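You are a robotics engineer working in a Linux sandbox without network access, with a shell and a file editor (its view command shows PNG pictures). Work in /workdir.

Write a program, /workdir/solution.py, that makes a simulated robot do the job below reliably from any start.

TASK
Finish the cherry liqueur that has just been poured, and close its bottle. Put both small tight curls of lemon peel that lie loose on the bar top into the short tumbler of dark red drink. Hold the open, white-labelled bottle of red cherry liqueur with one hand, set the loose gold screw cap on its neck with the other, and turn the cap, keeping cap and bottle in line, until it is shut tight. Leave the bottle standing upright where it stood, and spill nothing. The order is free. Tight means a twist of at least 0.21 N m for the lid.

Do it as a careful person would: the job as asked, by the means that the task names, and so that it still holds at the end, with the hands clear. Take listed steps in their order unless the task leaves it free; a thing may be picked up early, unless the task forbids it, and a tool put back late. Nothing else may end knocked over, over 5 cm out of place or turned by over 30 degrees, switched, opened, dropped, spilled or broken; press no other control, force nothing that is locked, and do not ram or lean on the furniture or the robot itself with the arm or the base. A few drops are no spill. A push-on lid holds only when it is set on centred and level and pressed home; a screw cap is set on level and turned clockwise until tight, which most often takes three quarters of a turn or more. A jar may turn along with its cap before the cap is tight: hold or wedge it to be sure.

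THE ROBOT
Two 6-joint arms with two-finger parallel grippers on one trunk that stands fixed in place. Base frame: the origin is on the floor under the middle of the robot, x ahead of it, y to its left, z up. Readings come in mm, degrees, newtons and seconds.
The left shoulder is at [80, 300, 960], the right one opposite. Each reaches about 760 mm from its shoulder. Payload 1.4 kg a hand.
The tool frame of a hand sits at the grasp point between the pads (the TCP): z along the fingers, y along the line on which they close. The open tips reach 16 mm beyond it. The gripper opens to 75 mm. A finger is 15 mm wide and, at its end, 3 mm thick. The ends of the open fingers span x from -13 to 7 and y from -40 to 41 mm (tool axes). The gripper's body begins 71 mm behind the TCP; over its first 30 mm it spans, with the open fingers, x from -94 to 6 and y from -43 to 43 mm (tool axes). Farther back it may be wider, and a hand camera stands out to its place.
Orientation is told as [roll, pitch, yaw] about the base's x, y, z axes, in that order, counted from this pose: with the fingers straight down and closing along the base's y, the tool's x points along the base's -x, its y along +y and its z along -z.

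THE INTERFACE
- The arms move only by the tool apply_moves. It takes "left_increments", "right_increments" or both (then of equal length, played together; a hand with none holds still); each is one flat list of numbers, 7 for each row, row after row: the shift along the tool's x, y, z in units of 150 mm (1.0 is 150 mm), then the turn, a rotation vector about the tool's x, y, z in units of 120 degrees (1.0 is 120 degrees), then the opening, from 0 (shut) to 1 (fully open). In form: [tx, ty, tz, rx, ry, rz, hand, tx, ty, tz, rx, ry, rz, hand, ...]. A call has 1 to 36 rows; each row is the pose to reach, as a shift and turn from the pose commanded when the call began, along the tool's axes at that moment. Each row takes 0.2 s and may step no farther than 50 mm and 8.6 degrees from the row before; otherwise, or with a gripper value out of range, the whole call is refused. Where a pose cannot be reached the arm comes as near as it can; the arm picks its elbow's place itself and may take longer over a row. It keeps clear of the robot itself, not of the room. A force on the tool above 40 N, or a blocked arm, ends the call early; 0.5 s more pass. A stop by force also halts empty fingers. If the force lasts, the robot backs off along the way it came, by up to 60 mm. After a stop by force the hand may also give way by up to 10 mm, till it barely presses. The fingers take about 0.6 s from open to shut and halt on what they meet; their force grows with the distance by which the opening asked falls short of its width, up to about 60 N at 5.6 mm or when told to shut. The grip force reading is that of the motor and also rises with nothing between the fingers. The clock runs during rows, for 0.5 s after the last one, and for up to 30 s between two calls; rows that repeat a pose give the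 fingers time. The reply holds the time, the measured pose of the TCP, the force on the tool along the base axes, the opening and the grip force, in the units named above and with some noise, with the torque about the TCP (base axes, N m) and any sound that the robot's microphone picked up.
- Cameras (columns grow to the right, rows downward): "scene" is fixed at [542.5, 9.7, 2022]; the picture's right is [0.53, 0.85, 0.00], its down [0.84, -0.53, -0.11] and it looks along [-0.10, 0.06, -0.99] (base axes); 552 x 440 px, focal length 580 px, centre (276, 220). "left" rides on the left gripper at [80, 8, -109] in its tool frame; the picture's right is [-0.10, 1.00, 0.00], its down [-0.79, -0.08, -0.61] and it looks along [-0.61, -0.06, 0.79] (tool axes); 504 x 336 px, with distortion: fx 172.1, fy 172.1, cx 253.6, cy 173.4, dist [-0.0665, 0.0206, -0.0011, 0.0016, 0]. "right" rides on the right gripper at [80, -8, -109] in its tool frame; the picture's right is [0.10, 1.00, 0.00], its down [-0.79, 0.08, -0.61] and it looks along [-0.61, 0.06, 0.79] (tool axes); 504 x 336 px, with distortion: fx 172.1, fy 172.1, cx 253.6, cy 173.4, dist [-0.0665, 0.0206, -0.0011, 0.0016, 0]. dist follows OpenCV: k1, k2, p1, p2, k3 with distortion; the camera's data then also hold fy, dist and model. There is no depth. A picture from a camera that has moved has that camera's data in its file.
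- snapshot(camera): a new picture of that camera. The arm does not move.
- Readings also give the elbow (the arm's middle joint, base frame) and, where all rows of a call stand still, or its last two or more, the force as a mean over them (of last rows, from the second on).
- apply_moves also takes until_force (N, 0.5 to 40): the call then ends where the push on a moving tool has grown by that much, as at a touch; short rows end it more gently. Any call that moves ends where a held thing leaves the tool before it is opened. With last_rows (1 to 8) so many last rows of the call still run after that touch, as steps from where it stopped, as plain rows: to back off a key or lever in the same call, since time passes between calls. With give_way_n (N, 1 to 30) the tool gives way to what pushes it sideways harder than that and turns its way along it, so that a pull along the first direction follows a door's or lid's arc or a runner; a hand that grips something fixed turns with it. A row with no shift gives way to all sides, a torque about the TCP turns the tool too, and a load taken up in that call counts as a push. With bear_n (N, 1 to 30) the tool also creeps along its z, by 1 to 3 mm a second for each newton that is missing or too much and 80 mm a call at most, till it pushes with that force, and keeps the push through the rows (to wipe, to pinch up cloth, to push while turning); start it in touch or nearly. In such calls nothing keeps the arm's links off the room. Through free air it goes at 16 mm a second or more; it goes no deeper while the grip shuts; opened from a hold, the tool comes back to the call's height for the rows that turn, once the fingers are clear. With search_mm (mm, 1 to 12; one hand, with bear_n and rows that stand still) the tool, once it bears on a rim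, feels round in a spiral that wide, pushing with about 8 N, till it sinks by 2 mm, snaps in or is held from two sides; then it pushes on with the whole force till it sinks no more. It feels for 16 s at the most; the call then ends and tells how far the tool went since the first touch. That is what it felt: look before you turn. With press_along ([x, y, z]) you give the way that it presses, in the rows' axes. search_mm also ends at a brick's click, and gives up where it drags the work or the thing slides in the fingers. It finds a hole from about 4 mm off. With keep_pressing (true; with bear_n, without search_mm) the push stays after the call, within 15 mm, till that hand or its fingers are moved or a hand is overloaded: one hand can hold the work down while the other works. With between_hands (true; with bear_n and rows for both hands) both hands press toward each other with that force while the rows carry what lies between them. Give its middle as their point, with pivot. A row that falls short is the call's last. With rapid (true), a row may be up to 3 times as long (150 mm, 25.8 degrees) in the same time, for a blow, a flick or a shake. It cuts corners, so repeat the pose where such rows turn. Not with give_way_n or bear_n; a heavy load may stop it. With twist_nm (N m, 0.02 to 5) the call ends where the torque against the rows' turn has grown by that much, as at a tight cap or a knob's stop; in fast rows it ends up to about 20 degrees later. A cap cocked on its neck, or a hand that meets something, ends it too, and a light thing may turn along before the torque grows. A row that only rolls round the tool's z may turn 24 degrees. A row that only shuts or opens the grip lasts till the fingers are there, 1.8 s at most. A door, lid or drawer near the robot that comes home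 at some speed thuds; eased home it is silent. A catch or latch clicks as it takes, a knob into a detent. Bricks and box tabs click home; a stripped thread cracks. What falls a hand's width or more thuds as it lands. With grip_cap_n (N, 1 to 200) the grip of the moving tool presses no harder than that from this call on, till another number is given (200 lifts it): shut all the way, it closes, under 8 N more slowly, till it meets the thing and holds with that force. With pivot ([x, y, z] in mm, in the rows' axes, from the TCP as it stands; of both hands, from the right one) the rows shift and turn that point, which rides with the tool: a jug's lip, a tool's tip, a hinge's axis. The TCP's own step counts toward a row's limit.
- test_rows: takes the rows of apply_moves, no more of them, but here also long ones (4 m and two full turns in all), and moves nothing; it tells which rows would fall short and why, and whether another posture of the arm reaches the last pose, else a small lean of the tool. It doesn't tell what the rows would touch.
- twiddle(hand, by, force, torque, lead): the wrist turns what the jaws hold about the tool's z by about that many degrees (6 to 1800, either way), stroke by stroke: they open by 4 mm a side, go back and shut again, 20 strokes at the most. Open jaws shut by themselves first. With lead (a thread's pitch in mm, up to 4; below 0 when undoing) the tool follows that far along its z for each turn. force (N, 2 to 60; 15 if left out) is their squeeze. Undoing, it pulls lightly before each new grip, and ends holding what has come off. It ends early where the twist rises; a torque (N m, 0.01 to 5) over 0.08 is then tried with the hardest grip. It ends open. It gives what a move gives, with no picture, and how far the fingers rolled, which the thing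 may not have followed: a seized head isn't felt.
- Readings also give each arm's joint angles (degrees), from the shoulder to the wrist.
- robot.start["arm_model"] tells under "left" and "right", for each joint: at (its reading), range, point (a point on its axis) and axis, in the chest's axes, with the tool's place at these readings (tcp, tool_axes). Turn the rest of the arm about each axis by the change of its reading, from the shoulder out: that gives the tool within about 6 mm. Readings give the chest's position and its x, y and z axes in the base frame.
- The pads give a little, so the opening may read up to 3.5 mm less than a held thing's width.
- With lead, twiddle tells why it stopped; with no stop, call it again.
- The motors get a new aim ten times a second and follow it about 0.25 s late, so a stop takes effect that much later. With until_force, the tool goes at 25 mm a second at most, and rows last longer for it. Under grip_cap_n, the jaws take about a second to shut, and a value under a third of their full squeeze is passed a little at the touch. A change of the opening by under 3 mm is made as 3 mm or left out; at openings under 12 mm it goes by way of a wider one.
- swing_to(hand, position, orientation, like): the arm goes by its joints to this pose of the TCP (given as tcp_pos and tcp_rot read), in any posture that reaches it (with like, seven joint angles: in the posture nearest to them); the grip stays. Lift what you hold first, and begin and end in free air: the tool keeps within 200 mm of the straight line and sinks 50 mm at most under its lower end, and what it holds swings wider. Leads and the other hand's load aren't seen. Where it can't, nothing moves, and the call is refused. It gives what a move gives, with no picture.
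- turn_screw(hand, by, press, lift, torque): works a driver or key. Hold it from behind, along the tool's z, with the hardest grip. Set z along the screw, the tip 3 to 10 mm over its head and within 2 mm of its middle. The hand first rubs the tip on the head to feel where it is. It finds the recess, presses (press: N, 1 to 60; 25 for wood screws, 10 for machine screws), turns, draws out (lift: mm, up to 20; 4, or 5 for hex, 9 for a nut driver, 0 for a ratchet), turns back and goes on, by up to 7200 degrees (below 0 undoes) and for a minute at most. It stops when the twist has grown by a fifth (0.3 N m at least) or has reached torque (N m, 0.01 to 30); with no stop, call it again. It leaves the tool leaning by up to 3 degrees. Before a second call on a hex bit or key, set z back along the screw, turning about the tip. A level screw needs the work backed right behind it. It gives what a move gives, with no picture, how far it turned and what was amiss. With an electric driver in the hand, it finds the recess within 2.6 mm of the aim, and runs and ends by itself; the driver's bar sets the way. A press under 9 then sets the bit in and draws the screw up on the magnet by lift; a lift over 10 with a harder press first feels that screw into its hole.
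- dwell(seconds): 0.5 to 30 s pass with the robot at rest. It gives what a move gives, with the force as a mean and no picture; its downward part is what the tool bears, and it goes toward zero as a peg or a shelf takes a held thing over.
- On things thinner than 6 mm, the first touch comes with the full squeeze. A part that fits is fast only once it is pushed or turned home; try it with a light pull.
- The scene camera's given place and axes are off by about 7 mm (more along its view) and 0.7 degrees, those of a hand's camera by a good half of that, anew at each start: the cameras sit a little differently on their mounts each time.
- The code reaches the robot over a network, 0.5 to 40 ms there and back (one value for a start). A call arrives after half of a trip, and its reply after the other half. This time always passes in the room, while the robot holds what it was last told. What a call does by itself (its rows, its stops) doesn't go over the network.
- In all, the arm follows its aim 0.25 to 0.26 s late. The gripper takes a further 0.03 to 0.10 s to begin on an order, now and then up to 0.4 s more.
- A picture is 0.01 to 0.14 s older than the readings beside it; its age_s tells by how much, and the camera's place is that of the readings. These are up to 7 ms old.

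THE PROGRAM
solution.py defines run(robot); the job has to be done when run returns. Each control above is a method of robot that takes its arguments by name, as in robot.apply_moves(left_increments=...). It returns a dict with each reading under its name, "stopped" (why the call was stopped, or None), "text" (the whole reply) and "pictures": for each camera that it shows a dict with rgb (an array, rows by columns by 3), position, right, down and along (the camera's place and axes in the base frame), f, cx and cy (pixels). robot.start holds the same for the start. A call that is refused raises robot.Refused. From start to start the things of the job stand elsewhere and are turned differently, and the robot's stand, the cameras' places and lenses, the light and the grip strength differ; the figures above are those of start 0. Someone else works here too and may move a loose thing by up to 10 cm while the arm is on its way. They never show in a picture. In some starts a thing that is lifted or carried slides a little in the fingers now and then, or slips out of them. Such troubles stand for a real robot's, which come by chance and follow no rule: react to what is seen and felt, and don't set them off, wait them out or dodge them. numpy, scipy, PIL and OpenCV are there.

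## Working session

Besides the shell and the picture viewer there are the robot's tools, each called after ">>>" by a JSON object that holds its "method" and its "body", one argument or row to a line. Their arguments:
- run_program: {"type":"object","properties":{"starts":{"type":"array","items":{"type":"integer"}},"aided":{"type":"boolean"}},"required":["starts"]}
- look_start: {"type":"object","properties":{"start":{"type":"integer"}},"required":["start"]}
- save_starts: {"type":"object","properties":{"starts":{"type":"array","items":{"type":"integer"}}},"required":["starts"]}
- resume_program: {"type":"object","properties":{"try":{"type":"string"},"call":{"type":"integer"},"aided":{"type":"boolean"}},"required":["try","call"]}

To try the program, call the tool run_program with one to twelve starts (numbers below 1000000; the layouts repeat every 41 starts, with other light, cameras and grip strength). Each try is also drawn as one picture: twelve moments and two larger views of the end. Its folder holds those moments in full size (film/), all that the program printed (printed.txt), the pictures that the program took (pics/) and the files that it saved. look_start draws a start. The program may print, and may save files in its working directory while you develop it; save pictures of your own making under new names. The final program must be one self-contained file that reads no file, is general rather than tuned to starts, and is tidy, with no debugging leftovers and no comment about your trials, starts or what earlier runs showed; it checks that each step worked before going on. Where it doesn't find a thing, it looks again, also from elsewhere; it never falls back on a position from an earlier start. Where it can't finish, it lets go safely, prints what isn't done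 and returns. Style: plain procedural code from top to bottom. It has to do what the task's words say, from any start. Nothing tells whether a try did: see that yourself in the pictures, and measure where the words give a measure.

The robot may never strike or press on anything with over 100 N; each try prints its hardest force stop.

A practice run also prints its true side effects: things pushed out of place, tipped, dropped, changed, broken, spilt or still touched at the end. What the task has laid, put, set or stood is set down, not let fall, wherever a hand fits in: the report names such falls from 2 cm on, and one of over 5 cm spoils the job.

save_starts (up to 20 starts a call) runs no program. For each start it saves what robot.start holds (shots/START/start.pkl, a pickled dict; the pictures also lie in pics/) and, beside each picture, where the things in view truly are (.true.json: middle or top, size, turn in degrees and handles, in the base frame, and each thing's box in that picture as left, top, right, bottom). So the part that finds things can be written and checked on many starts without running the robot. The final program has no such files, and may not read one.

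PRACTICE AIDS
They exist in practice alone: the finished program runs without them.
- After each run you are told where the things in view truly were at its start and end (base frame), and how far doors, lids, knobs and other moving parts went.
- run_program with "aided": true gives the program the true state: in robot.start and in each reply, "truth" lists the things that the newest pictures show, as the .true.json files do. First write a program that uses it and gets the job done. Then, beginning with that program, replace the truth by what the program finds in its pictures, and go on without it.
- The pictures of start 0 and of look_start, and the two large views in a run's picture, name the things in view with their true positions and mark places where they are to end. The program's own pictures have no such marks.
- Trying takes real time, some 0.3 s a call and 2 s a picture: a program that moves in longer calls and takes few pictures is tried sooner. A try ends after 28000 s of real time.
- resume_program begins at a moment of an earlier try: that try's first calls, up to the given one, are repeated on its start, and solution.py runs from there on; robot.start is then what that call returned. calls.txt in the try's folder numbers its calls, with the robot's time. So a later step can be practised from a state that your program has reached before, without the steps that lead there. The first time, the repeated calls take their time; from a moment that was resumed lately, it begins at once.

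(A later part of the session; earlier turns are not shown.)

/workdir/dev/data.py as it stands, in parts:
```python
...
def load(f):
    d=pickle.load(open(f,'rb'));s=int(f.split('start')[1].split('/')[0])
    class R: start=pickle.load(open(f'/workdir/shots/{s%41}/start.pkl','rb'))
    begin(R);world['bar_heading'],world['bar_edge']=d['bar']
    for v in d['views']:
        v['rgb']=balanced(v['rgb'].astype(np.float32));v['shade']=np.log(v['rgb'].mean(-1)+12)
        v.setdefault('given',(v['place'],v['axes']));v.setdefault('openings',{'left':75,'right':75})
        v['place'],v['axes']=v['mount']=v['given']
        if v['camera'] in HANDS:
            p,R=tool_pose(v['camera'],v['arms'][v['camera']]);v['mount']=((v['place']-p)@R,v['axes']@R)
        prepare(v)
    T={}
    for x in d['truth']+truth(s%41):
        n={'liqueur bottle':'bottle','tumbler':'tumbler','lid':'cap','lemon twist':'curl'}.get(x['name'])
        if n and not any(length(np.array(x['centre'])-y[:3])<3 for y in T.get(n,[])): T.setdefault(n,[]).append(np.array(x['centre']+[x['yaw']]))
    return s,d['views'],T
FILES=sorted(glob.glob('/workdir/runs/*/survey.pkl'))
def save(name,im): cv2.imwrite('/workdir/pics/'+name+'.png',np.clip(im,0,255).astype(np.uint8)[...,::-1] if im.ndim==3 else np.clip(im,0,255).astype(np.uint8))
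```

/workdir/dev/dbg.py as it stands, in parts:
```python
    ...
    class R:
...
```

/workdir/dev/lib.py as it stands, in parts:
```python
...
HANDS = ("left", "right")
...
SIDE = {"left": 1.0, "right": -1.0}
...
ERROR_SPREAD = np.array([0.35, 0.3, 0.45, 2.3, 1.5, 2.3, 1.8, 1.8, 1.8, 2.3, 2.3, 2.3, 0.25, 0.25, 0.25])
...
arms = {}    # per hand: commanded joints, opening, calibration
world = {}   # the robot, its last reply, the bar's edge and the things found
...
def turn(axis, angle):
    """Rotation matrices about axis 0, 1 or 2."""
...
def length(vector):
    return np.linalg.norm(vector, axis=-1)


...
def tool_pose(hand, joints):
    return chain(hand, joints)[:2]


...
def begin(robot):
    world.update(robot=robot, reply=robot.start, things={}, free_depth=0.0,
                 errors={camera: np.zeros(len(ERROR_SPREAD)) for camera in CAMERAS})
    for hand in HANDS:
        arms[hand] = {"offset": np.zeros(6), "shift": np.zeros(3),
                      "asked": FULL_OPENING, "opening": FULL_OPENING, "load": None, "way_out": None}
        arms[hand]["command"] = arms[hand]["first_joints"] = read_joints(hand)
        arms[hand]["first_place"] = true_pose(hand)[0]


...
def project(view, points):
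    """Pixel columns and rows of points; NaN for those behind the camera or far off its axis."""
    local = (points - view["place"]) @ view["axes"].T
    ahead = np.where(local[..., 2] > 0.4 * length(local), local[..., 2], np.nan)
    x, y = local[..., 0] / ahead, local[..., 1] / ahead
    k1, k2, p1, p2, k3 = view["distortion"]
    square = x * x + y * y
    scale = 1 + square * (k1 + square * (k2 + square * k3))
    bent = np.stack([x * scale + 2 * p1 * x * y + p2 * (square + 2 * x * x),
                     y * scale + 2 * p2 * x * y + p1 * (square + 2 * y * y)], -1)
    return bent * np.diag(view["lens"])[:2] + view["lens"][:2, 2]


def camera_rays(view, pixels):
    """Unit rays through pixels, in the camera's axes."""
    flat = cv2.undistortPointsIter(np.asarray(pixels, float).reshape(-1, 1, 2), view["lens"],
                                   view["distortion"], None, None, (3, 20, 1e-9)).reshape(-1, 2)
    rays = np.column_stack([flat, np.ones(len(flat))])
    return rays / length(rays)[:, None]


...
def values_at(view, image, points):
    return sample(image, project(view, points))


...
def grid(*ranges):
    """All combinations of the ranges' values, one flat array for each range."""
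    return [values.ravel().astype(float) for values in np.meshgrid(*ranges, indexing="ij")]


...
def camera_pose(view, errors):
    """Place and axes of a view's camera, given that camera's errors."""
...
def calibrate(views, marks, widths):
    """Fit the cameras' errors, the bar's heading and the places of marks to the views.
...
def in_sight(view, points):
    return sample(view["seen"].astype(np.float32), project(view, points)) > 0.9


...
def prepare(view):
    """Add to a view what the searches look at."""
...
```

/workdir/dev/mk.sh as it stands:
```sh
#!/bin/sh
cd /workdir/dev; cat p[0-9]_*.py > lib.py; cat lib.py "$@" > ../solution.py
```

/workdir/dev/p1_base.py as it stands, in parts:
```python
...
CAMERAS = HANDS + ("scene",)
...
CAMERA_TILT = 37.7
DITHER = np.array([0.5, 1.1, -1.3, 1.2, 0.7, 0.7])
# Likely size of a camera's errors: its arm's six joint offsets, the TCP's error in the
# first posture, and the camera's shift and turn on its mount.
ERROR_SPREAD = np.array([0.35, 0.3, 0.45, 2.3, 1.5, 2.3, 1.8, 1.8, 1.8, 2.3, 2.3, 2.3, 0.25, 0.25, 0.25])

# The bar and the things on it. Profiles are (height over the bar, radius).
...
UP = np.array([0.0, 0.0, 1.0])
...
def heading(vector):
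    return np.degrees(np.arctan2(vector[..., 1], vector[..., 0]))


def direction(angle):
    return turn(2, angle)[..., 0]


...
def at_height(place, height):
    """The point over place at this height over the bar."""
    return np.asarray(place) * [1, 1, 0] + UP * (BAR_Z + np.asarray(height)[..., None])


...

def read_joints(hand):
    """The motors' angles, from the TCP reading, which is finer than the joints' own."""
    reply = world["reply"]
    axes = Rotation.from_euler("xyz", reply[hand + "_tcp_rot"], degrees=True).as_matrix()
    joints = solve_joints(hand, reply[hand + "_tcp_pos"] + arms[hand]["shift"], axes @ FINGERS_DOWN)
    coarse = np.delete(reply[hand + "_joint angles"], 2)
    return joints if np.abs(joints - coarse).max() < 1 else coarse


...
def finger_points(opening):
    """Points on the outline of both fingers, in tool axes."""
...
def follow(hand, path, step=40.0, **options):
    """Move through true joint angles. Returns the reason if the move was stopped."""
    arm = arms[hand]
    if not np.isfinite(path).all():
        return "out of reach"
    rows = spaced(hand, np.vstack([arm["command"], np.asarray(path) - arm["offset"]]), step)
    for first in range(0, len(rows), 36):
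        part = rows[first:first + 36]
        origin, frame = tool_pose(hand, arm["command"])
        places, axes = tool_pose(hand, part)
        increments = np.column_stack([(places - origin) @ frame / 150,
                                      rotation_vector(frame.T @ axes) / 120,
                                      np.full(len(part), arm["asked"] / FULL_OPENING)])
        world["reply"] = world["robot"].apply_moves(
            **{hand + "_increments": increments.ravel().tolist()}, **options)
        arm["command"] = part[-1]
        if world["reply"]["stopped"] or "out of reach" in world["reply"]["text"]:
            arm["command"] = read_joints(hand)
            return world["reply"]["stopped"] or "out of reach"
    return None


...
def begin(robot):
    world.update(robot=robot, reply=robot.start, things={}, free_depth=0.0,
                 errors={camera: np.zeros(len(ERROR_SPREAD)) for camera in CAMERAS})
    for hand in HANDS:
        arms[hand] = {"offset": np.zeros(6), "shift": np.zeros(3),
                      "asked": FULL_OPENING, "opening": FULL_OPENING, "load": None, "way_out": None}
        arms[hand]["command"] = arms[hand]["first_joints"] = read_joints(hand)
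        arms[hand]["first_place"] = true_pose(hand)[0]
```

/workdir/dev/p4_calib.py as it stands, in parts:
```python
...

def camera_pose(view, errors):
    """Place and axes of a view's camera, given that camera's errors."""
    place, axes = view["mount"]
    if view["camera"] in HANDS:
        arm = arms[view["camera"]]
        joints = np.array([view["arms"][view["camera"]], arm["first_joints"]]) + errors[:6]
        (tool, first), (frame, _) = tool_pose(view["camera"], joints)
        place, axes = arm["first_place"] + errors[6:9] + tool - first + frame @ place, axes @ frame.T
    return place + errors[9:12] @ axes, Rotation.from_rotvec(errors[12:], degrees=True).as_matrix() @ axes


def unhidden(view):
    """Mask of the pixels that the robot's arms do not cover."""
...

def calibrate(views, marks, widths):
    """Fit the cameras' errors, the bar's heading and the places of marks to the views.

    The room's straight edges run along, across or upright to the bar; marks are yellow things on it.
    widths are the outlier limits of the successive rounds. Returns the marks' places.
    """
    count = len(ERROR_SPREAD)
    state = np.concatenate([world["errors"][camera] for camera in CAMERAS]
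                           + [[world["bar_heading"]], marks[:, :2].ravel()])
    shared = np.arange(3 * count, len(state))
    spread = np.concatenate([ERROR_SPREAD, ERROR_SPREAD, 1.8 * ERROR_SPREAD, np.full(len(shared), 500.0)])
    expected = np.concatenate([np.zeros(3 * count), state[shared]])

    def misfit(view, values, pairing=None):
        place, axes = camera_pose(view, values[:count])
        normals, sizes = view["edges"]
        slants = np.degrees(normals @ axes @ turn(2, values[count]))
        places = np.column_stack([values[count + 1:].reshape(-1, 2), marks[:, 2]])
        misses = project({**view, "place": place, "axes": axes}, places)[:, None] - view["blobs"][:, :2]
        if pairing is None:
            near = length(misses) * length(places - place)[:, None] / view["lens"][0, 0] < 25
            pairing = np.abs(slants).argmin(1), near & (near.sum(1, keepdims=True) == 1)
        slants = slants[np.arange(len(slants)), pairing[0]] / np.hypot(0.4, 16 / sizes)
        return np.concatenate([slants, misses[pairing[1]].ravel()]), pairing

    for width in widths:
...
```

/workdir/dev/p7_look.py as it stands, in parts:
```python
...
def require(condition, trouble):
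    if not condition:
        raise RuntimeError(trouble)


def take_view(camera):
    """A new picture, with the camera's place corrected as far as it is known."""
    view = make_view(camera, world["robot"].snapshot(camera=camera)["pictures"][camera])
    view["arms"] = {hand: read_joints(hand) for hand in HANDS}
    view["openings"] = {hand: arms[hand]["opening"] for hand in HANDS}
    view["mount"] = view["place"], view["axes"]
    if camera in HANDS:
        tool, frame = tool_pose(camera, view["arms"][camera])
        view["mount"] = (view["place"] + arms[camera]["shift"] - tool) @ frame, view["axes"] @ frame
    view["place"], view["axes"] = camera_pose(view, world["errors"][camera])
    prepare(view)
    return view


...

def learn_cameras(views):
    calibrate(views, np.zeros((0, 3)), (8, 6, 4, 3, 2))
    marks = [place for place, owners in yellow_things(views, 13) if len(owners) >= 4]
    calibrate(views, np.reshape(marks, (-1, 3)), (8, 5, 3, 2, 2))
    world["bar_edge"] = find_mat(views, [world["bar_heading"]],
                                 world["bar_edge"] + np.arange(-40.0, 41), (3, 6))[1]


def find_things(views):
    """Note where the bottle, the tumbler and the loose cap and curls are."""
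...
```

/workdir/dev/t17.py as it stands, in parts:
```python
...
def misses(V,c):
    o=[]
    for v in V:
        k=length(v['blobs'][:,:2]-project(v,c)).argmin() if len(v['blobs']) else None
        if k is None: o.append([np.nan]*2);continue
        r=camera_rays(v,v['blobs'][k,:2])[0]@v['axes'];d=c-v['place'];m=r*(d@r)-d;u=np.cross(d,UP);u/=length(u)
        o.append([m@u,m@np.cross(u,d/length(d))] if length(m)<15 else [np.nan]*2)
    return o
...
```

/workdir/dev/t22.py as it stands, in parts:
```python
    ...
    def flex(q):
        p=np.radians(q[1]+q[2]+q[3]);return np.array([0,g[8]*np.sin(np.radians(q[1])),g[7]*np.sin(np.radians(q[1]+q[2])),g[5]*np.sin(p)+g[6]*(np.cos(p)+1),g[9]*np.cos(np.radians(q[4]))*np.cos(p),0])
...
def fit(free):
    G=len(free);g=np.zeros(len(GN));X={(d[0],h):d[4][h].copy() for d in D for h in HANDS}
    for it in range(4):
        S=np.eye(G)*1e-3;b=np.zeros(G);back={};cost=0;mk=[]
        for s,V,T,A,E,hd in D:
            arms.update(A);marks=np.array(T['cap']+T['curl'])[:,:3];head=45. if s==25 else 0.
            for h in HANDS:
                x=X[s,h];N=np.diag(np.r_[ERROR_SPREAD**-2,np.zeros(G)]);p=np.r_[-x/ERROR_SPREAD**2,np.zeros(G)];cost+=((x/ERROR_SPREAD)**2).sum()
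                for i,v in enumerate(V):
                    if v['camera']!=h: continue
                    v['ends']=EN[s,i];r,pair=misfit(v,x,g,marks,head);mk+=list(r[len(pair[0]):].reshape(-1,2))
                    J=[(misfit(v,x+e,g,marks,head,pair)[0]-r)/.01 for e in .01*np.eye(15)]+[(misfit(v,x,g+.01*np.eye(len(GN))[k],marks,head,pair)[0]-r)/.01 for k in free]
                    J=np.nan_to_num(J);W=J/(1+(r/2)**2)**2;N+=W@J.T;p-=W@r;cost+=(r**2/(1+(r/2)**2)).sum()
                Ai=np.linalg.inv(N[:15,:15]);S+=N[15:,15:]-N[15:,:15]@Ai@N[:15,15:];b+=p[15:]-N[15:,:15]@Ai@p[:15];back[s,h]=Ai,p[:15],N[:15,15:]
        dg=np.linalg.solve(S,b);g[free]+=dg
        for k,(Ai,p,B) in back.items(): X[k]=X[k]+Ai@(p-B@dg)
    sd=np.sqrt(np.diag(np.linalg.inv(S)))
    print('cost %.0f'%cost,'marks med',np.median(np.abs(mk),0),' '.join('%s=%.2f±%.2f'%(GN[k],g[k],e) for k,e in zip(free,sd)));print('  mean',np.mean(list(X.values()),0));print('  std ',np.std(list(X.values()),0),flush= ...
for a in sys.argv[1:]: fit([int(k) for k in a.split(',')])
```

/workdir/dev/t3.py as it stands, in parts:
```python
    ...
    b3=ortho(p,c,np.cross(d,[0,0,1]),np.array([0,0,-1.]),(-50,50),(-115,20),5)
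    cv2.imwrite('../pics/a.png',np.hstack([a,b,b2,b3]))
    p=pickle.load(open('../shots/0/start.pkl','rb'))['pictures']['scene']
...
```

```bash
cd /workdir/dev; cat > t23.py <<'E'
from lib import *
import pickle,sys,os,glob,data
np.set_printoptions(suppress=True,precision=2,linewidth=220)
if not os.path.exists('all.pkl'):
    OUT=[]
    for f in data.FILES+sorted(glob.glob('/workdir/runs/*/held.pkl')):
        s,V,T=data.load(f);W=[]
        for v in V:
            if v['camera']=='scene': continue
            w={k:v[k] for k in('camera','arms','mount','lens','distortion','edges','blobs','place','axes')}
            if 'held' in v: w['held']=np.array(v['held']['centre'])
            W.append(w)
        marks=np.array(T['cap']+T['curl'])[:,:3]
        calibrate([v for v in V if v['camera']!='scene'],np.zeros((0,3)),(8,6,4,3,2))
        for h in HANDS: arms[h]['shift']=np.zeros(3)
        OUT.append((s,'held' in f,W,marks,pickle.loads(pickle.dumps(arms)),dict(world['errors'])))
    pickle.dump(OUT,open('all.pkl','wb'))
D=pickle.load(open('all.pkl','rb'))
def feats(q):
    a=np.radians(q);p=a[1]+a[2]+a[3];f=a[1]+a[2];cb=np.sin(a[4]);sb=np.cos(a[4]);S,C=np.sin,np.cos
    return {'2s2':(1,S(a[1])),'2sf':(1,S(f)),'2sp':(1,S(p)),'3sf':(2,S(f)),'3cf':(2,C(f)),'3sp':(2,S(p)),'4sp':(3,S(p)),'4spb':(3,S(p)*(cb-1)),'4cp':(3,C(p)),
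      '5b':(4,sb*C(p)),'6r':(5,S(a[5])*S(p)),'6b':(5,sb*C(p)),'5sg':(4,np.tanh(20*sb*C(p))),'4sg':(3,np.tanh(10*S(p))),'2sg':(1,np.tanh(10*(S(a[1])+S(f)))),'5r':(4,S(a[5])*C(p)),'4c':(3,1.),'3c':(2,1.),'2c':(1,1.)}
GN=list(feats(np.zeros(6)))+['sx','sz','rx','camx','camy','camz','markh']
NF=len(feats(np.zeros(6)))
def misfit(v,x,g,marks,head,pair=None):
    h=v['camera'];q=v['arms'][h]
    if 'F' not in v:
        v['F']=np.zeros((6,NF))
        for k,(j,val) in enumerate(feats(q).values()): v['F'][j,k]=val
    q=q+v['F']@g[:NF];e=x[:15].copy();e[6]+=g[NF];e[8]+=g[NF+1];e[12]+=g[NF+2];e[9:12]+=g[NF+3:NF+6]
    place,axes=camera_pose({**v,'arms':{h:q}},e)
    n,sizes=v['edges'];sl=np.degrees(n@axes@turn(2,head))
    P=marks+[0,0,g[-1]];mi=project({**v,'place':place,'axes':axes},P)[:,None]-v['blobs'][:,:2]
    if pair is None:
        near=length(mi)*length(P-place)[:,None]/172<18
        pair=np.abs(sl).argmin(1),near&(near.sum(1,keepdims=True)==1)
    sl=sl[np.arange(len(sl)),pair[0]]/np.hypot(.4,16/sizes)
    r=[sl,mi[pair[1]].ravel()*1.3]
    if 'held' in v:
        (t,f),(R,_)=tool_pose(h,np.array([q,arms[h]['first_joints']])+e[:6]);r.append((arms[h]['first_place']+e[6:9]+t-f+R@(x[15:]+[1,0,9])-v['held'])/0.5)
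    return np.concatenate(r),pair
SP=np.r_[ERROR_SPREAD,6,6,6]
def fit(names):
    free=[GN.index(n) for n in names];G=len(free);g=np.zeros(len(GN));X={(i,h):np.r_[d[5][h],0,0,0] for i,d in enumerate(D) for h in HANDS}
    for width in (12,5,3,2,2):
        S=np.eye(G)*1e-2;b=np.zeros(G);back={};cost=0;hr=[]
        for i,(s,held,V,marks,A,E) in enumerate(D):
            arms.update(A);head=45. if s==25 else 0.
            for h in HANDS:
                x=X[i,h];N=np.diag(np.r_[SP**-2,np.zeros(G)]);p=np.r_[-x/SP**2,np.zeros(G)];cost+=((x/SP)**2).sum();n=18
                for v in V:
                    if v['camera']!=h: continue
                    r,pair=misfit(v,x,g,marks,head)
                    J=[(misfit(v,x+e,g,marks,head,pair)[0]-r)/.01 for e in .01*np.eye(n)]
                    J+=[np.array(J[:6]).T@v['F'][:,k]*0 if 0 else (misfit(v,x,g+.01*np.eye(len(GN))[k],marks,head,pair)[0]-r)/.01 for k in free]
                    w=np.full(len(r),float(width))
                    if 'held' in v: hr.append(r[-3:]*.5);w[-3:]*=3
                    J=np.nan_to_num(J);W=J/(1+(r/w)**2)**2;N+=W@J.T;p-=W@r;cost+=(r**2/(1+(r/w)**2)).sum()
                Ai=np.linalg.inv(N[:n,:n]);S+=N[n:,n:]-N[n:,:n]@Ai@N[:n,n:];b+=p[n:]-N[n:,:n]@Ai@p[:n];back[i,h]=Ai,p[:n],N[:n,n:]
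        dg=np.linalg.solve(S,b);g[free]+=dg
        for k,(Ai,p,B) in back.items(): X[k]=X[k]+Ai@(p-B@dg)
    sd=np.sqrt(np.diag(np.linalg.inv(S)))
    print('cost %.0f'%cost,'held med',np.median(np.abs(hr),0),' '.join('%s=%.2f±%.2f'%(GN[k],g[k],e) for k,e in zip(free,sd)));print('  mean',np.mean(list(X.values()),0)[:15]);print('  std ',np.std(list(X.values()),0)[:15],flush=True)
for a in sys.argv[1:]: fit(GN if a=='all' else a.split(','))
E
python3 t23.py; (python3 t23.py markh 2s2,2sf,3sf,4sp,5b,sx,sz,rx > o1.txt &  python3 t23.py all > o2.txt; wait); cat o1.txt o2.txt
```

```text
cost 64650 held med [0.44 0.57 0.5 ] markh=0.72±0.35
  mean [-0.08  0.08 -0.07  0.07 -0.18  0.01 -1.06  0.23 -0.46 -0.05 -0.17 -0.62  0.32  0.02  0.02]
  std  [0.35 0.14 0.21 2.25 1.47 2.2  0.97 1.05 1.09 1.63 1.83 3.44 0.29 0.17 0.14]
cost 64245 held med [0.4  0.62 0.48] 2s2=0.21±0.02 2sf=0.05±0.06 3sf=0.21±0.07 4sp=0.49±0.03 5b=-0.28±0.03 sx=-1.02±0.50 sz=0.22±0.45 rx=0.50±0.04
  mean [-0.09 -0.03 -0.05 -0.25 -0.12  0.02  0.    0.15  0.   -0.07 -0.52  0.78 -0.    0.01  0.01]
  std  [0.36 0.15 0.21 2.25 1.47 2.2  1.2  0.99 1.12 1.49 1.85 3.54 0.31 0.15 0.13]
cost 63883 held med [0.44 0.6  0.53] 2s2=0.24±0.02 2sf=0.06±0.16 2sp=-0.10±0.06 3sf=0.22±0.15 3cf=-0.12±0.02 3sp=-0.01±0.08 4sp=0.75±0.08 4spb=0.49±0.05 4cp=-0.09±0.05 5b=-0.12±0.05 6r=-0.34±0.04 6b=0.29±0.04 5sg=-0.12±0.01 4sg=0.57±0.33 2sg=0.97±0.12 5r=0.06±0.05 4c=-0.41±0.48 3c=-0.27±0.21 2c=-0.80±0.21 sx=-1.28±1.62 sz=-0.37±0.80 rx=0.63±0.05 camx=-0.08±0.48 camy=-2.09±0.63 camz=1.56±0.50 markh=-1.36±0.48
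  mean [-0.1   0.   -0.01 -0.37 -0.1   0.02  0.    0.25  0.    0.   -0.   -0.   -0.    0.03  0.02]
  std  [0.37 0.18 0.21 2.26 1.47 2.22 1.24 0.98 1.17 1.51 1.86 3.5  0.31 0.17 0.14]
```

```bash
cd /workdir/dev; python3 - <<'E'
s=open('p1_base.py').read()
s=s.replace('''# Likely size of a camera's errors: its arm's six joint offsets, the TCP's error in the
# first posture, and the camera's shift and turn on its mount.
ERROR_SPREAD = np.array([0.35, 0.3, 0.45, 2.3, 1.5, 2.3, 1.8, 1.8, 1.8, 2.3, 2.3, 2.3, 0.25, 0.25, 0.25])
''','''# Likely size and mean of a hand camera's errors: its arm's six joint offsets, the TCP's
# error in the first posture, and the camera's shift and turn on its mount.
ERROR_SPREAD = np.array([0.4, 0.25, 0.3, 2.3, 1.5, 2.3, 1.6, 1.6, 1.6, 1.9, 2.1, 3.8, 0.32, 0.2, 0.2])
ERROR_MEAN = np.array([0, 0, 0, 0, 0, 0, -1.0, 0, 0, 0, -0.5, 0.8, 0.5, 0, 0])
''')
s=s.replace('''def read_joints(hand):
    """The motors' angles, from the TCP reading, which is finer than the joints' own."""''','''def flex(joints):
    """How far the joints give under the arm's own weight, unseen by the motors."""
    upper, fore, link = np.moveaxis(np.radians(np.cumsum(joints[..., 1:4], -1)), -1, 0)
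    bend, none = np.radians(joints[..., 4]), np.zeros_like(link)
    return np.stack([none, 0.21 * np.sin(upper) + 0.05 * np.sin(fore), 0.21 * np.sin(fore),
                     0.5 * np.sin(link), -0.28 * np.cos(bend) * np.cos(link), none], -1)


def motor_pose(hand, joints):
    """The tool's pose as the robot reckons it for these joint angles."""
    return tool_pose(hand, joints - flex(joints))


def read_joints(hand):
    """The joints' angles but for their offsets, from the TCP reading, which is finer than their own."""''')
s=s.replace('''    return joints if np.abs(joints - coarse).max() < 1 else coarse
''','''    joints = joints if np.abs(joints - coarse).max() < 1 else coarse
    return joints + flex(joints)
''')
s=s.replace('''        origin, frame = tool_pose(hand, arm["command"])
        places, axes = tool_pose(hand, part)''','''        origin, frame = motor_pose(hand, arm["command"])
        places, axes = motor_pose(hand, part)''')
s=s.replace('''errors={camera: np.zeros(len(ERROR_SPREAD)) for camera in CAMERAS})''','''errors={camera: ERROR_MEAN * (camera in HANDS) for camera in CAMERAS})''')
open('p1_base.py','w').write(s)
s=open('p4_calib.py').read()
s=s.replace("expected = np.concatenate([np.zeros(3 * count), state[shared]])","expected = np.concatenate([ERROR_MEAN, ERROR_MEAN, np.zeros(count), state[shared]])")
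open('p4_calib.py','w').write(s)
s=open('p7_look.py').read()
s=s.replace('tool, frame = tool_pose(camera, view["arms"][camera])','tool, frame = motor_pose(camera, view["arms"][camera])')
open('p7_look.py','w').write(s)
s=open('data.py').read()
s=s.replace("        prepare(v)","        v['arms']={h:q+flex(q) for h,q in v['arms'].items()}\n        prepare(v)")
open('data.py','w').write(s)
E
sh mk.sh; cat > t24.py <<'E'
from data import *
E=[];EE=[]
for f in FILES[int(sys.argv[1])::2]:
    s,V,T=load(f);learn_cameras(V);find_things(V);row=[]
    for n,p in world['things'].items():
        t=min(T[n.split()[0]],key=lambda t:length((t[:3]-p)[:2]));row.append((p-t[:3])[:2]@turn(2,world['bar_heading'])[:2,:2])
    E.append(row);print(s,*row)
print(np.mean(E,0).ravel(),np.std(E,0).ravel())
E
(python3 t24.py 0 > o1.txt &  python3 t24.py 1 > o2.txt; wait); cat o1.txt o2.txt
```

```text
0 [7.6 0.1] [12.9 -2.5] [9.2 2.3] [ 7.5 -0.8] [ 5.8 -0.8]
25 [ 5.4 -0.6] [11.6 -0.8] [9.7 6.8] [ 1.6 -1.5] [2.2 0.7]
10 [ 1.7 -2. ] [-0.  -1.9] [ 2.3 -2.2] [-0.3 -1.9] [-1.4  1.7]
12 [ 3.  -4.5] [ 4.  -0.9] [ 4.4 -2.1] [ 3.6 -3.7] [ 3.7 -2.4]
3 [-1.4 -1. ] [-2.2 -0.1] [ 2.1 -0.5] [-2.5 -0.4] [-3.2  0.4]
5 [6.5 0.2] [5.1 0.5] [ 5.8 -0.3] [3.6 1.8] [ 7.2 -1.2]
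7 [0.1 0.9] [103.2 700. ] [3.5 1.8] [0.2 0.4] [-0.5  0.5]
9 [0.6 1.8] [ 127.9 -475.3] [3.8 2.5] [1.5 3.4] [0.9 2.5]
[ 2.9 -0.6 32.8 27.4  5.1  1.   1.9 -0.3  1.8  0.2] [  3.1   1.8  48.4 297.9   2.7   2.8   2.8   2.1   3.4   1.5]
19 [-1.6 -0.1] [142.2 664.6] [-1.7  1.7] [-2.2  0.7] [-0.1 -1.1]
1 [ 0.  -2.4] [1.5 1.3] [ 3.2 -0.9] [-2.1 -0.3] [-1.3  0.4]
11 [-1.7  2. ] [7.5 1.5] [-0.3  1.8] [-2.9  0.8] [-0.3  3.6]
2 [ 1.4 -1.4] [ 150.4 -574.7] [3.1 0.5] [ 0.8 -1.4] [ 1.5 -1.9]
4 [ 1.3 -0.2] [ 3.2 -4.2] [1.2 2. ] [ 2.3 -0.5] [ 0.6 -2. ]
6 [5.8 0.2] [4.2 2.7] [7.6 0.5] [6.  2.4] [3.8 2.2]
8 [-1.1 -2.5] [ 0.3 -3. ] [ 0.2 -0.9] [-1.1 -1.4] [-2.2 -0.9]
[ 0.6 -0.6 44.2 12.6  1.9  0.7  0.1  0.1  0.3  0. ] [  2.4   1.5  64.7 331.9   2.8   1.1   3.    1.3   1.8   2. ]
```

```bash
cd /workdir/dev; cat > t25.py <<'E'
from data import *
M={}
for f in FILES:
    s,V,T=load(f)
    for h in HANDS:
        W=[v for v in V if v['camera']==h];M[s,h]=np.array([v['shade'] for v in W]),W[0]['mount'],W[0]['lens'],W[0]['distortion']
pickle.dump(M,open('fing.pkl','wb'))
ims=[]
for k in [(0,'right'),(3,'right'),(5,'left'),(19,'left')]:
    S,(p,A),L,d=M[k];im=(S.mean(0)-2.5)*110
    im=cv2.cvtColor(cv2.resize(np.clip(im,0,255).astype(np.uint8),None,fx=3,fy=3,interpolation=cv2.INTER_CUBIC),cv2.COLOR_GRAY2RGB)
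    v=dict(place=p,axes=A,lens=L,distortion=d)
    for q in project(v,finger_points(75)):
        if np.isfinite(q).all(): cv2.circle(im,tuple(((q+.5)*3-.5).round().astype(int).tolist()),1,(0,255,0),-1)
    ims.append(im[3*140:3*290,3*130:3*380][::-1,::-1])
save('a',np.vstack([np.hstack(ims[:2]),np.hstack(ims[2:])]))
print([M[s,'right'][1][0] for s in (0,1,2,3,4,5)])
E
python3 t25.py
```

```text
[array([  80.9,   -8.1, -109.3]), array([  80.6,   -7.7, -108.7]), array([  80.4,   -7.9, -109.2]), array([  80.4,   -7.9, -109.4]), array([  80.8,   -8.1, -109.3]), array([  80.5,   -8. , -109.3])]
```

View /workdir/pics/a.png

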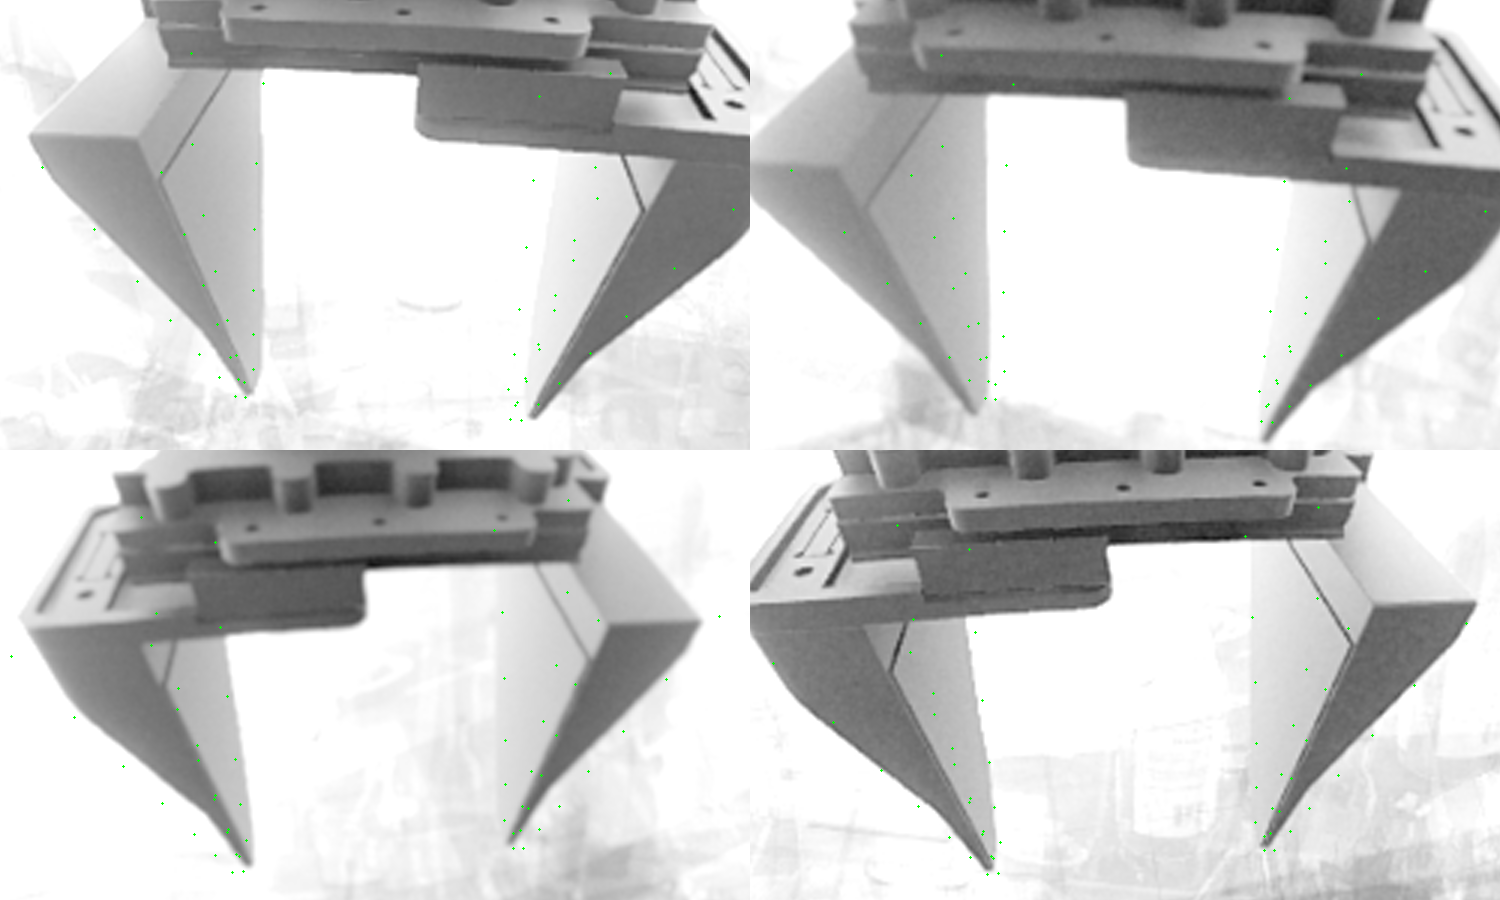

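```bash
cd /workdir/dev; cat > t26.py <<'E'
from lib import *
import pickle
from scipy.optimize import minimize
np.set_printoptions(suppress=True,precision=1,linewidth=200)
M=pickle.load(open('fing.pkl','rb'))
def mk(k):
    S,(p,A),L,d=M[k];R=Rotation.from_rotvec(ERROR_MEAN[12:],degrees=True).as_matrix()
    return dict(place=p+ERROR_MEAN[9:12]@A,axes=R@A,lens=L,distortion=d,shade=cv2.GaussianBlur(S.mean(0),(0,0),0.7),side=SIDE[k[1]])
V={k:mk(k) for k in M};v=V[19,'left']
def back(X,Y,ax,val):
    r=camera_rays(v,[380-(X-750)/3-.5,290-(Y-450)/3-.5])[0]@v['axes'];return v['place']+r*(val-v['place'][ax])/r[ax]
for n,P,ax,val in (('in',[(892,672),(990,862)],1,37.5),('in',[(1352,648),(1266,843)],1,-37.5),('far',[(968,625),(995,830)],1,37.5),('far',[(1252,545),(1252,810)],1,-37.5),
   ('out',[(795,695),(945,806),(988,868)],0,6.5),('out',[(1465,632),(1308,776),(1268,846)],0,6.5),('body',[(1115,542),(1245,538)],2,-71),('car',[(975,615),(1100,606)],2,-58)):
    print(n,*[back(*p,ax,val) for p in P])
E
python3 t26.py
```

```text
in [ 14.9  37.5 -61. ] [ 6.9 37.5  6. ]
in [  8.9 -37.5 -56.1] [  4.5 -37.5  11.6]
far [-36.8  37.5 -35.7] [-5.1 37.5  8.6]
far [-53.  -37.5 -45. ] [ -9.5 -37.5  14.7]
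out [  6.5  59.2 -51.6] [  6.5  42.5 -18. ] [ 6.5 38.8  9.5]
out [  6.5 -59.9 -56.7] [  6.5 -40.5 -19. ] [  6.5 -37.2  10.1]
body [ -1.5   2.6 -71. ] [ -1.3 -18.4 -71. ]
car [ -4.2  27.6 -58. ] [ -4.7   5.3 -58. ]
```

```bash
cd /workdir/dev; cat > t27.py <<'E'
from t26 import *
def edges(m):
    x1,t0,t1,t2,a0,a1,xb=m
    E=[]
    for s in (1,-1):
        E+=[[[x1,s*37.5,-50],[x1,s*37.5,-5],[0,-s,0]],[[x1,s*(37.5+t2),-50],[x1,s*(37.5+t1),-22],[0,s,0]],[[x1,s*(37.5+t0+.5),-14],[x1,s*(37.5+t0),8],[0,s,0]],[[a1,s*37.5,-30],[a0,s*37.5,10],[0,-s,0]]]
    E+=[[[xb,-17,-71],[xb,0,-71],[-.7,0,.7]]]*2
    return np.array(E,float)
def score(v,E,shifts):
    P=E[:,None,0]+np.linspace(0,1,8)[:,None]*(E[:,1]-E[:,0])[:,None];N=E[:,None,2]*0.9
    Q=shifts[:,None,None]
    f=[1,v['side'],1]
    return np.clip(values_at(v,v['shade'],(P+N)*f+Q)-values_at(v,v['shade'],(P-N)*f+Q),-.6,.6).mean((1,2))
G=np.column_stack(grid(*[range(-5,6)]*3))
def best(v,E,b=None):
    for step in ((2,.7,.2) if b is None else (.2,)):
        S=(np.zeros(3) if b is None else b)+step*G;sc=score(v,E,S);b=S[sc.argmax()]
    return b,sc.max()
m=np.array([6.5,2,5.5,20,-8,-36,-1.5])
for it in range(5):
    R={k:best(v,edges(m)) for k,v in V.items()}
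    B=np.array([r[0]*[1,V[k]['side'],1] for k,r in R.items()]);mean=B.mean(0);print(m,mean,B.std(0),np.mean([r[1] for r in R.values()])*100,np.min([r[1] for r in R.values()])*100)
    mean[1]=0
    m=minimize(lambda m:-sum(score(V[k],edges(m),(R[k][0]-mean)[None])[0] for k in V),m,method='Powell',options=dict(xtol=.05,ftol=1e-4)).x
print(m);print({k:(r[0],round(r[1]*100)) for k,r in R.items()})
pickle.dump(R,open('fshift.pkl','wb'))
ims=[]
for k in [(0,'right'),(3,'right'),(5,'left'),(19,'left')]:
    v=V[k];im=cv2.cvtColor(cv2.resize(np.clip((v['shade']-2.5)*90,0,255).astype(np.uint8),None,fx=3,fy=3,interpolation=cv2.INTER_CUBIC),cv2.COLOR_GRAY2RGB);E=edges(m)
    for q in project(v,(E[:,None,0]+np.linspace(0,1,8)[:,None]*(E[:,1]-E[:,0])[:,None])*[1,v['side'],1]+R[k][0]).reshape(-1,2): cv2.circle(im,tuple(((q+.5)*3-.5).round().astype(int).tolist()),1,(0,0,255),-1)
    ims.append(im[3*140:3*290,3*130:3*380][::-1,::-1])
cv2.imwrite('../pics/a.png',np.vstack([np.hstack(ims[:2]),np.hstack(ims[2:])]))
E
python3 t27.py | tail -n +9
```

```text
[  6.5   2.    5.5  20.   -8.  -36.   -1.5] [ 2.7  0.3 -0.4] [3.6 2.  3.9] 42.34263 37.58176
[  8.9   2.3   7.2  19.3  -9.7 -36.3   0.1] [-0.   0.2 -0.2] [3.6 2.1 4. ] 45.631947 39.530155
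[  8.9   2.3   7.2  19.3  -9.9 -36.7  -0.3] [ 0.   0.2 -0.1] [3.6 2.1 4.1] 45.64748 39.483456
[  8.9   2.4   7.2  19.3 -10.1 -36.6  -0.5] [ 0.   0.2 -0. ] [3.7 2.1 4.1] 45.64822 39.492447
[  8.9   2.4   7.1  19.3 -10.  -36.6  -0.5] [ 0.   0.2 -0. ] [3.7 2.1 4.1] 45.643406 39.52282
[  8.9   2.4   7.1  19.2 -10.2 -36.7  -0.5]
{(0, 'left'): (array([-1.3,  3.3, -0.7]), 40), (0, 'right'): (array([ 1.2, -3.6, -2.7]), 43), (19, 'left'): (array([-1.4,  1.1,  0.9]), 46), (19, 'right'): (array([-3.8,  2. ,  2.3]), 46), (25, 'left'): (array([-2. ,  0.2, -6.2]), 42), (25, 'right'): (array([-0.7,  0.5, -0.9]), 47), (1, 'left'): (array([-2.6, -2.2,  3.3]), 44), (1, 'right'): (array([ 5. ,  3.3, -3.2]), 46), (10, 'left'): (array([-1.1, -1.6,  1.7]), 47), (10, 'right'): (array([ 5.3, -0.2,  4.2]), 46), (11, 'left'): (array([ 0.2, -0.9, -4.9]), 47), (11, 'right'): (array([-0.7,  2.7, -1.7]), 46), (12, 'left'): (array([-1.7, -2.9,  0.2]), 48), (12, 'right'): (array([-1.1, -1.3,  1.7]), 47), (2, 'left'): (array([-1.3, -2.9, -4.5]), 47), (2, 'right'): (array([-2.2, -1.1, -1.4]), 46), (3, 'left'): (array([-1.3,  1.3,  1.6]), 47), (3, 'right'): (array([ 7.5,  1.3, -2.6]), 45), (4, 'left'): (array([ 2.8,  2.4, -5.1]), 48), (4, 'right'): (array([ 4.5, -3.1, -2.2]), 42), (5, 'left'): (array([-6.5, -0.3,  8.8]), 45), (5, 'right'): (array([-3.1, -0.7, -1.3]), 46), (6, 'left'): (array([-7.2,  2.5, 12.1]), 46), (6, 'right'): (array([-1.2, -2. ,  6.3]), 47), (7, 'left'): (array([-3.5,  2.2,  0.8]), 48), (7, 'right'): (array([ 3.6,  0.9, -5.8]), 44), (8, 'left'): (array([ 6.9, -1.5, -0.7]), 48), (8, 'right'): (array([-0.4, -1.8,  2.9]), 45), (9, 'left'): (array([ 6.5,  3.8, -4. ]), 49), (9, 'right'): (array([ 0.2,  1.3, -0.2]), 43)}
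```

View /workdir/pics/a.png

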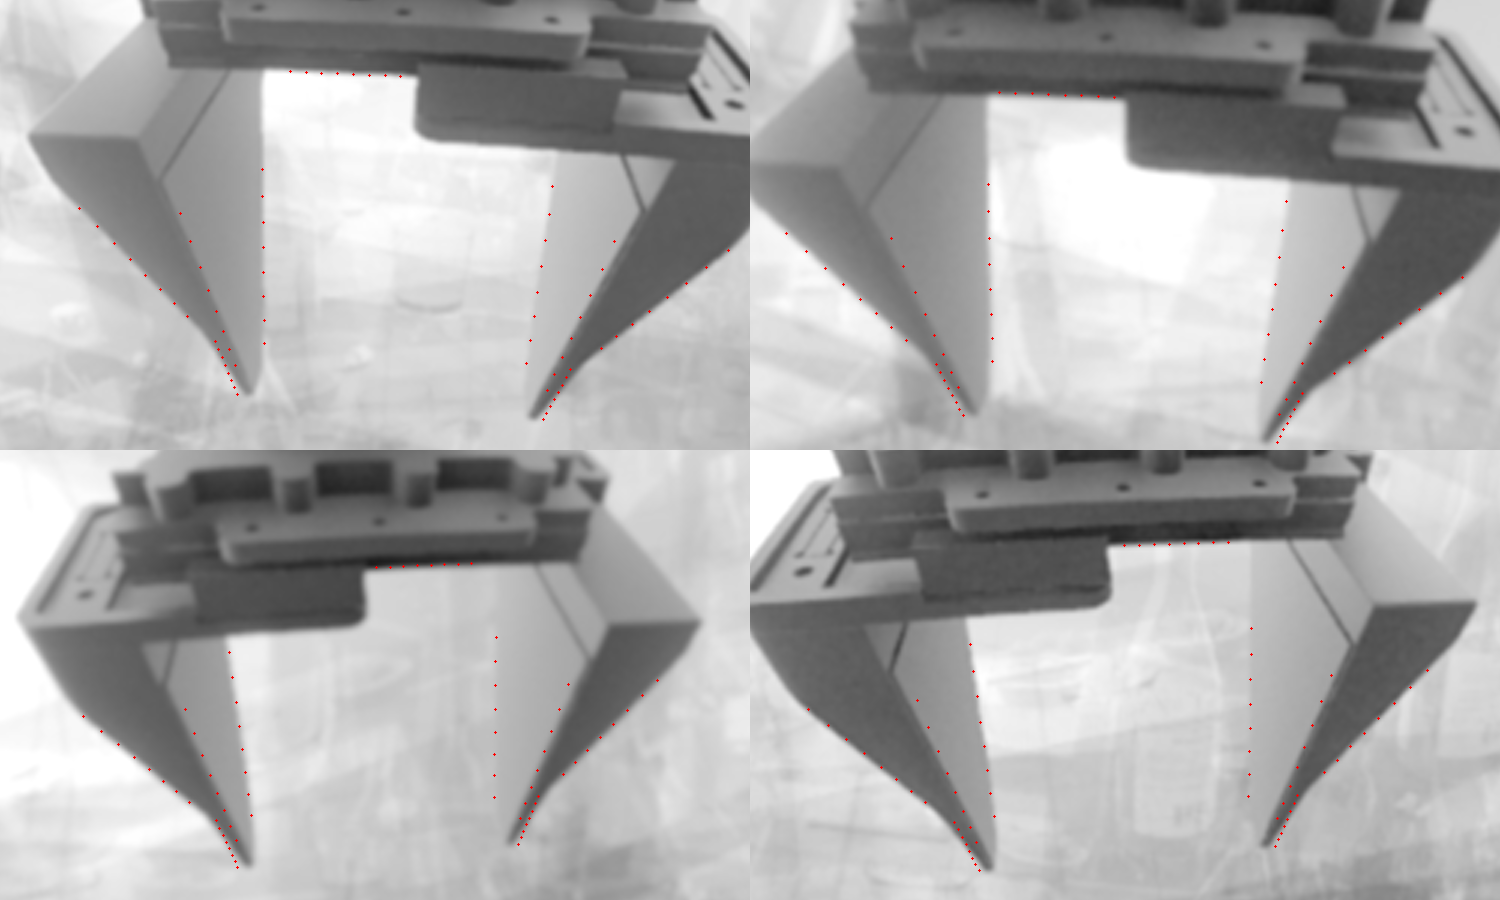

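```bash
cd /workdir/dev; python3 - <<'E'
s=open('p1_base.py').read()
s=s.replace('''DITHER =''','''# Edges of the left gripper as its camera sees them: both ends, and the way from dark to light.
FINGER_EDGES = np.array([[[8.9, 37.5, -50], [8.9, 37.5, -5], [0, -1, 0]],
                         [[8.9, 56.7, -50], [8.9, 44.6, -22], [0, 1, 0]],
                         [[8.9, 40.4, -14], [8.9, 39.9, 8], [0, 1, 0]],
                         [[-36.7, 37.5, -30], [-10.2, 37.5, 10], [0, -1, 0]]])
BODY_EDGE = np.array([[[-0.5, -17, -71], [-0.5, 0, -71], [-0.7, 0, 0.7]]])
GRIPPER_EDGES = np.vstack([FINGER_EDGES, FINGER_EDGES * [1, -1, 1], BODY_EDGE, BODY_EDGE])
GRIPPER_MIDDLE = np.array([0.0, 0.0, -35.0])
DITHER =''')
open('p1_base.py','w').write(s)
s=open('p4_calib.py').read()
s=s.replace('''def calibrate(views, marks, widths):''','''def mounted(view, errors):
    """A hand's view with its camera's place and axes told in the tool's axes."""
    place, axes = view["mount"]
    return {**view, "place": place + errors[9:12] @ axes,
            "axes": Rotation.from_rotvec(errors[12:], degrees=True).as_matrix() @ axes}


def find_gripper(hand, views):
    """Where the open gripper's middle lies in the axes of its own camera."""
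    view = mounted(views[0], ERROR_MEAN)
    shade = cv2.GaussianBlur(np.mean([view["shade"] for view in views], 0), (0, 0), 0.7)
    first, last, lighter = np.moveaxis(GRIPPER_EDGES * [1, SIDE[hand], 1], 1, 0)
    points = np.linspace(first, last, 8)
    best = np.zeros(3)
    for step in (2.0, 0.7, 0.2):
        shifts = best + step * np.column_stack(grid(*[range(-7, 8)] * 3))
        light, dark = (values_at(view, shade, points + shifts[:, None, None] + side * lighter) for side in (0.9, -0.9))
        best = shifts[np.clip(light - dark, -0.6, 0.6).mean((1, 2)).argmax()]
    return view["axes"] @ (GRIPPER_MIDDLE + best - view["place"])


def calibrate(views, marks, widths):''')
s=s.replace('''        return np.concatenate([slants, misses[pairing[1]].ravel()]), pairing
''','''        misses = [slants, misses[pairing[1]].ravel()]
        if view["camera"] in HANDS:
            own = mounted(view, values[:count])
            misses.append(own["axes"] @ (GRIPPER_MIDDLE - own["place"]) - arms[view["camera"]]["gripper"])
        return np.concatenate(misses), pairing
''')
s=s.replace('''    place, axes = view["mount"]
    if view["camera"] in HANDS:
        arm = arms[view["camera"]]''','''    own = mounted(view, errors)
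    place, axes = own["place"], own["axes"]
    if view["camera"] in HANDS:
        arm = arms[view["camera"]]''')
s=s.replace('''    return place + errors[9:12] @ axes, Rotation.from_rotvec(errors[12:], degrees=True).as_matrix() @ axes


def unhidden''','''    return place, axes


def unhidden''')
i=s.index('def mounted');j=s.index('def find_gripper');m=s[i:j];s=s[:i]+s[j:]
s=s.replace('def camera_pose',m.replace("A hand's view with its camera's place and axes told in the tool's axes.","The view with its camera's errors applied; a hand's camera is told in the tool's axes.")+'def camera_pose')
open('p4_calib.py','w').write(s)
s=open('p7_look.py').read()
s=s.replace('''def learn_cameras(views):
''','''def learn_cameras(views):
    for hand in HANDS:
        own = [view for view in views if view["camera"] == hand]
        require(len(own) >= 3, f"the {hand} hand has no room to look round")
        arms[hand]["gripper"] = find_gripper(hand, own)
''')
open('p7_look.py','w').write(s)
E
sh mk.sh; (python3 t24.py 0 > o1.txt &  python3 t24.py 1 > o2.txt; wait); cat o1.txt o2.txt
```

```text
0 [ 3.2 -1.1] [ 8.8 -2.3] [5.7 1.8] [ 3.3 -1. ] [ 2.1 -1. ]
25 [ 1.8 -0.6] [ 7.7 -1.6] [6.2 5.2] [-0.7 -1.2] [0.4 1.6]
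10 [ 2.8 -0.8] [ 170.5 -487.2] [ 2.4 -0. ] [-0.8  1.1] [-0.3 -0.6]
12 [ 0.6 -2.9] [ 0.9 -2.5] [ 3.  -0.3] [ 1.9 -2.9] [ 1.9 -2.7]
3 [ 0.5 -2. ] [ 0.5 -0.6] [ 3.6 -1.1] [-0.7 -1.3] [-1.3 -0.7]
5 [3.  0.1] [ 214.  -464.4] [2.4 0.2] [ 3.1 -1.4] [-0.3  1.1]
7 [-0.5 -0.7] [102.3 697.6] [2.9 0.6] [-0.3 -1.2] [-1. -1.]
9 [-0.3 -0. ] [ 127.4 -478.8] [3.4 0.6] [1.1 1.1] [0.4 0.5]
[  1.4  -1.   79.  -92.5   3.7   0.9   0.9  -0.9   0.2  -0.3] [  1.4   1.   80.4 370.9   1.4   1.8   1.6   1.3   1.2   1.3]
19 [-1.5 -1.2] [141.1 662.3] [-1.9  0.2] [-2.9 -0.1] [-1. -2.]
1 [ 0.9 -2.4] [ 4.5 -2.2] [ 4.  -0.5] [-0.7 -1.3] [-1.6 -1.7]
11 [-0.9  0.9] [1.4 2.9] [-0.2  1.1] [-2.8  0.4] [0.  2.1]
2 [ 2.9 -0.3] [ 150.5 -572.2] [3.4 1.4] [1.4 0.3] [ 1.9 -0.1]
4 [0.3 0.9] [ 2.9 -2.6] [0.2 1.2] [1.7 0.6] [ 0.3 -0.7]
6 [1.7 1.1] [0.8 0.1] [4.4 1.8] [2.7 1.8] [0.8 0.5]
8 [-1.7 -0.5] [ 0.7 -1.7] [1.  0.8] [-0.2 -0.1] [-1.7  0.6]
[ 0.3 -0.2 43.1 12.4  1.6  0.9 -0.1  0.2 -0.2 -0.2] [  1.6   1.2  65.  330.6   2.2   0.7   2.    0.9   1.2   1.3]
```

```bash
cd /workdir/dev; cat > t28.py <<'E'
from data import *
import os
C=[]
for f in FILES:
    s,V,T=load(f);learn_cameras(V)
    for v in V: v['rgb']=v['rgb'].astype(np.uint8)
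    C.append((s,[{k:v[k] for k in v if k not in('tones','darkness','redness','shade')} for v in V],T,pickle.loads(pickle.dumps(arms)),{k:world[k] for k in('bar_heading','bar_edge','errors')}))
pickle.dump(C,open('calv.pkl','wb'))
E
python3 t28.py; cat >> data.py <<'E'
def calibrated():
    for s,V,T,A,W in pickle.load(open('/workdir/dev/calv.pkl','rb')):
        arms.update(A);world.update(W)
        for v in V:
            v['rgb']=v['rgb'].astype(np.float32);v['shade']=np.log(v['rgb'].mean(-1)+12);prepare(v)
        yield s,V,T
E
cat > t29.py <<'E'
from data import *
acc={}
r,h=np.meshgrid(np.arange(0,50,.5),np.arange(115,-10,-.5))
for s,V,T in calibrated():
    t=T['tumbler'][0][:3]
    for v in V[:-1]:
        if length(v['place']-t)>520 or not in_sight(v,t): continue
        fa=heading(v['place']-t)
        for name,angs in (('front',range(-40,41,20)),('side',(-85,85)),('back',range(140,221,20))):
            for a in angs:
                P=at_height(t,h)+r[...,None]*direction(fa+a)
                d=UP*1.3 if name!='side' else direction(fa+a)*1.3
                b,o,c=(values_at(v,v['tones'],P+k*d).mean(-1) for k in(-1,0,1))
                acc.setdefault((name,'val'),[]).append((o-np.nanmedian(o)).astype(np.float16));acc.setdefault((name,'grad'),[]).append(np.minimum(abs(c-b),.5).astype(np.float16))
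ims=[]
for k in sorted(acc,key=lambda k:k[::-1]):
    m=np.nanmean(np.array(acc[k],np.float32),0);m=(m-np.nanmin(m))/(np.nanmax(m)-np.nanmin(m))*255
    im=cv2.cvtColor(cv2.resize(np.nan_to_num(m).astype(np.uint8),None,fx=2.5,fy=2.5),cv2.COLOR_GRAY2RGB)
    for hh in range(0,111,10): cv2.putText(im,'-%d'%hh,(0,int((115-hh)*5)+4),0,.35,(255,0,0),1)
    for rr in (20,30,35,40): im[::8,rr*5]=(0,255,0)
    cv2.putText(im,' '.join(k),(60,12),0,.5,(0,255,255),1);ims.append(im)
save('a',np.hstack(ims))
E
python3 t29.py 2>/dev/null
```

```text
(no output)
```

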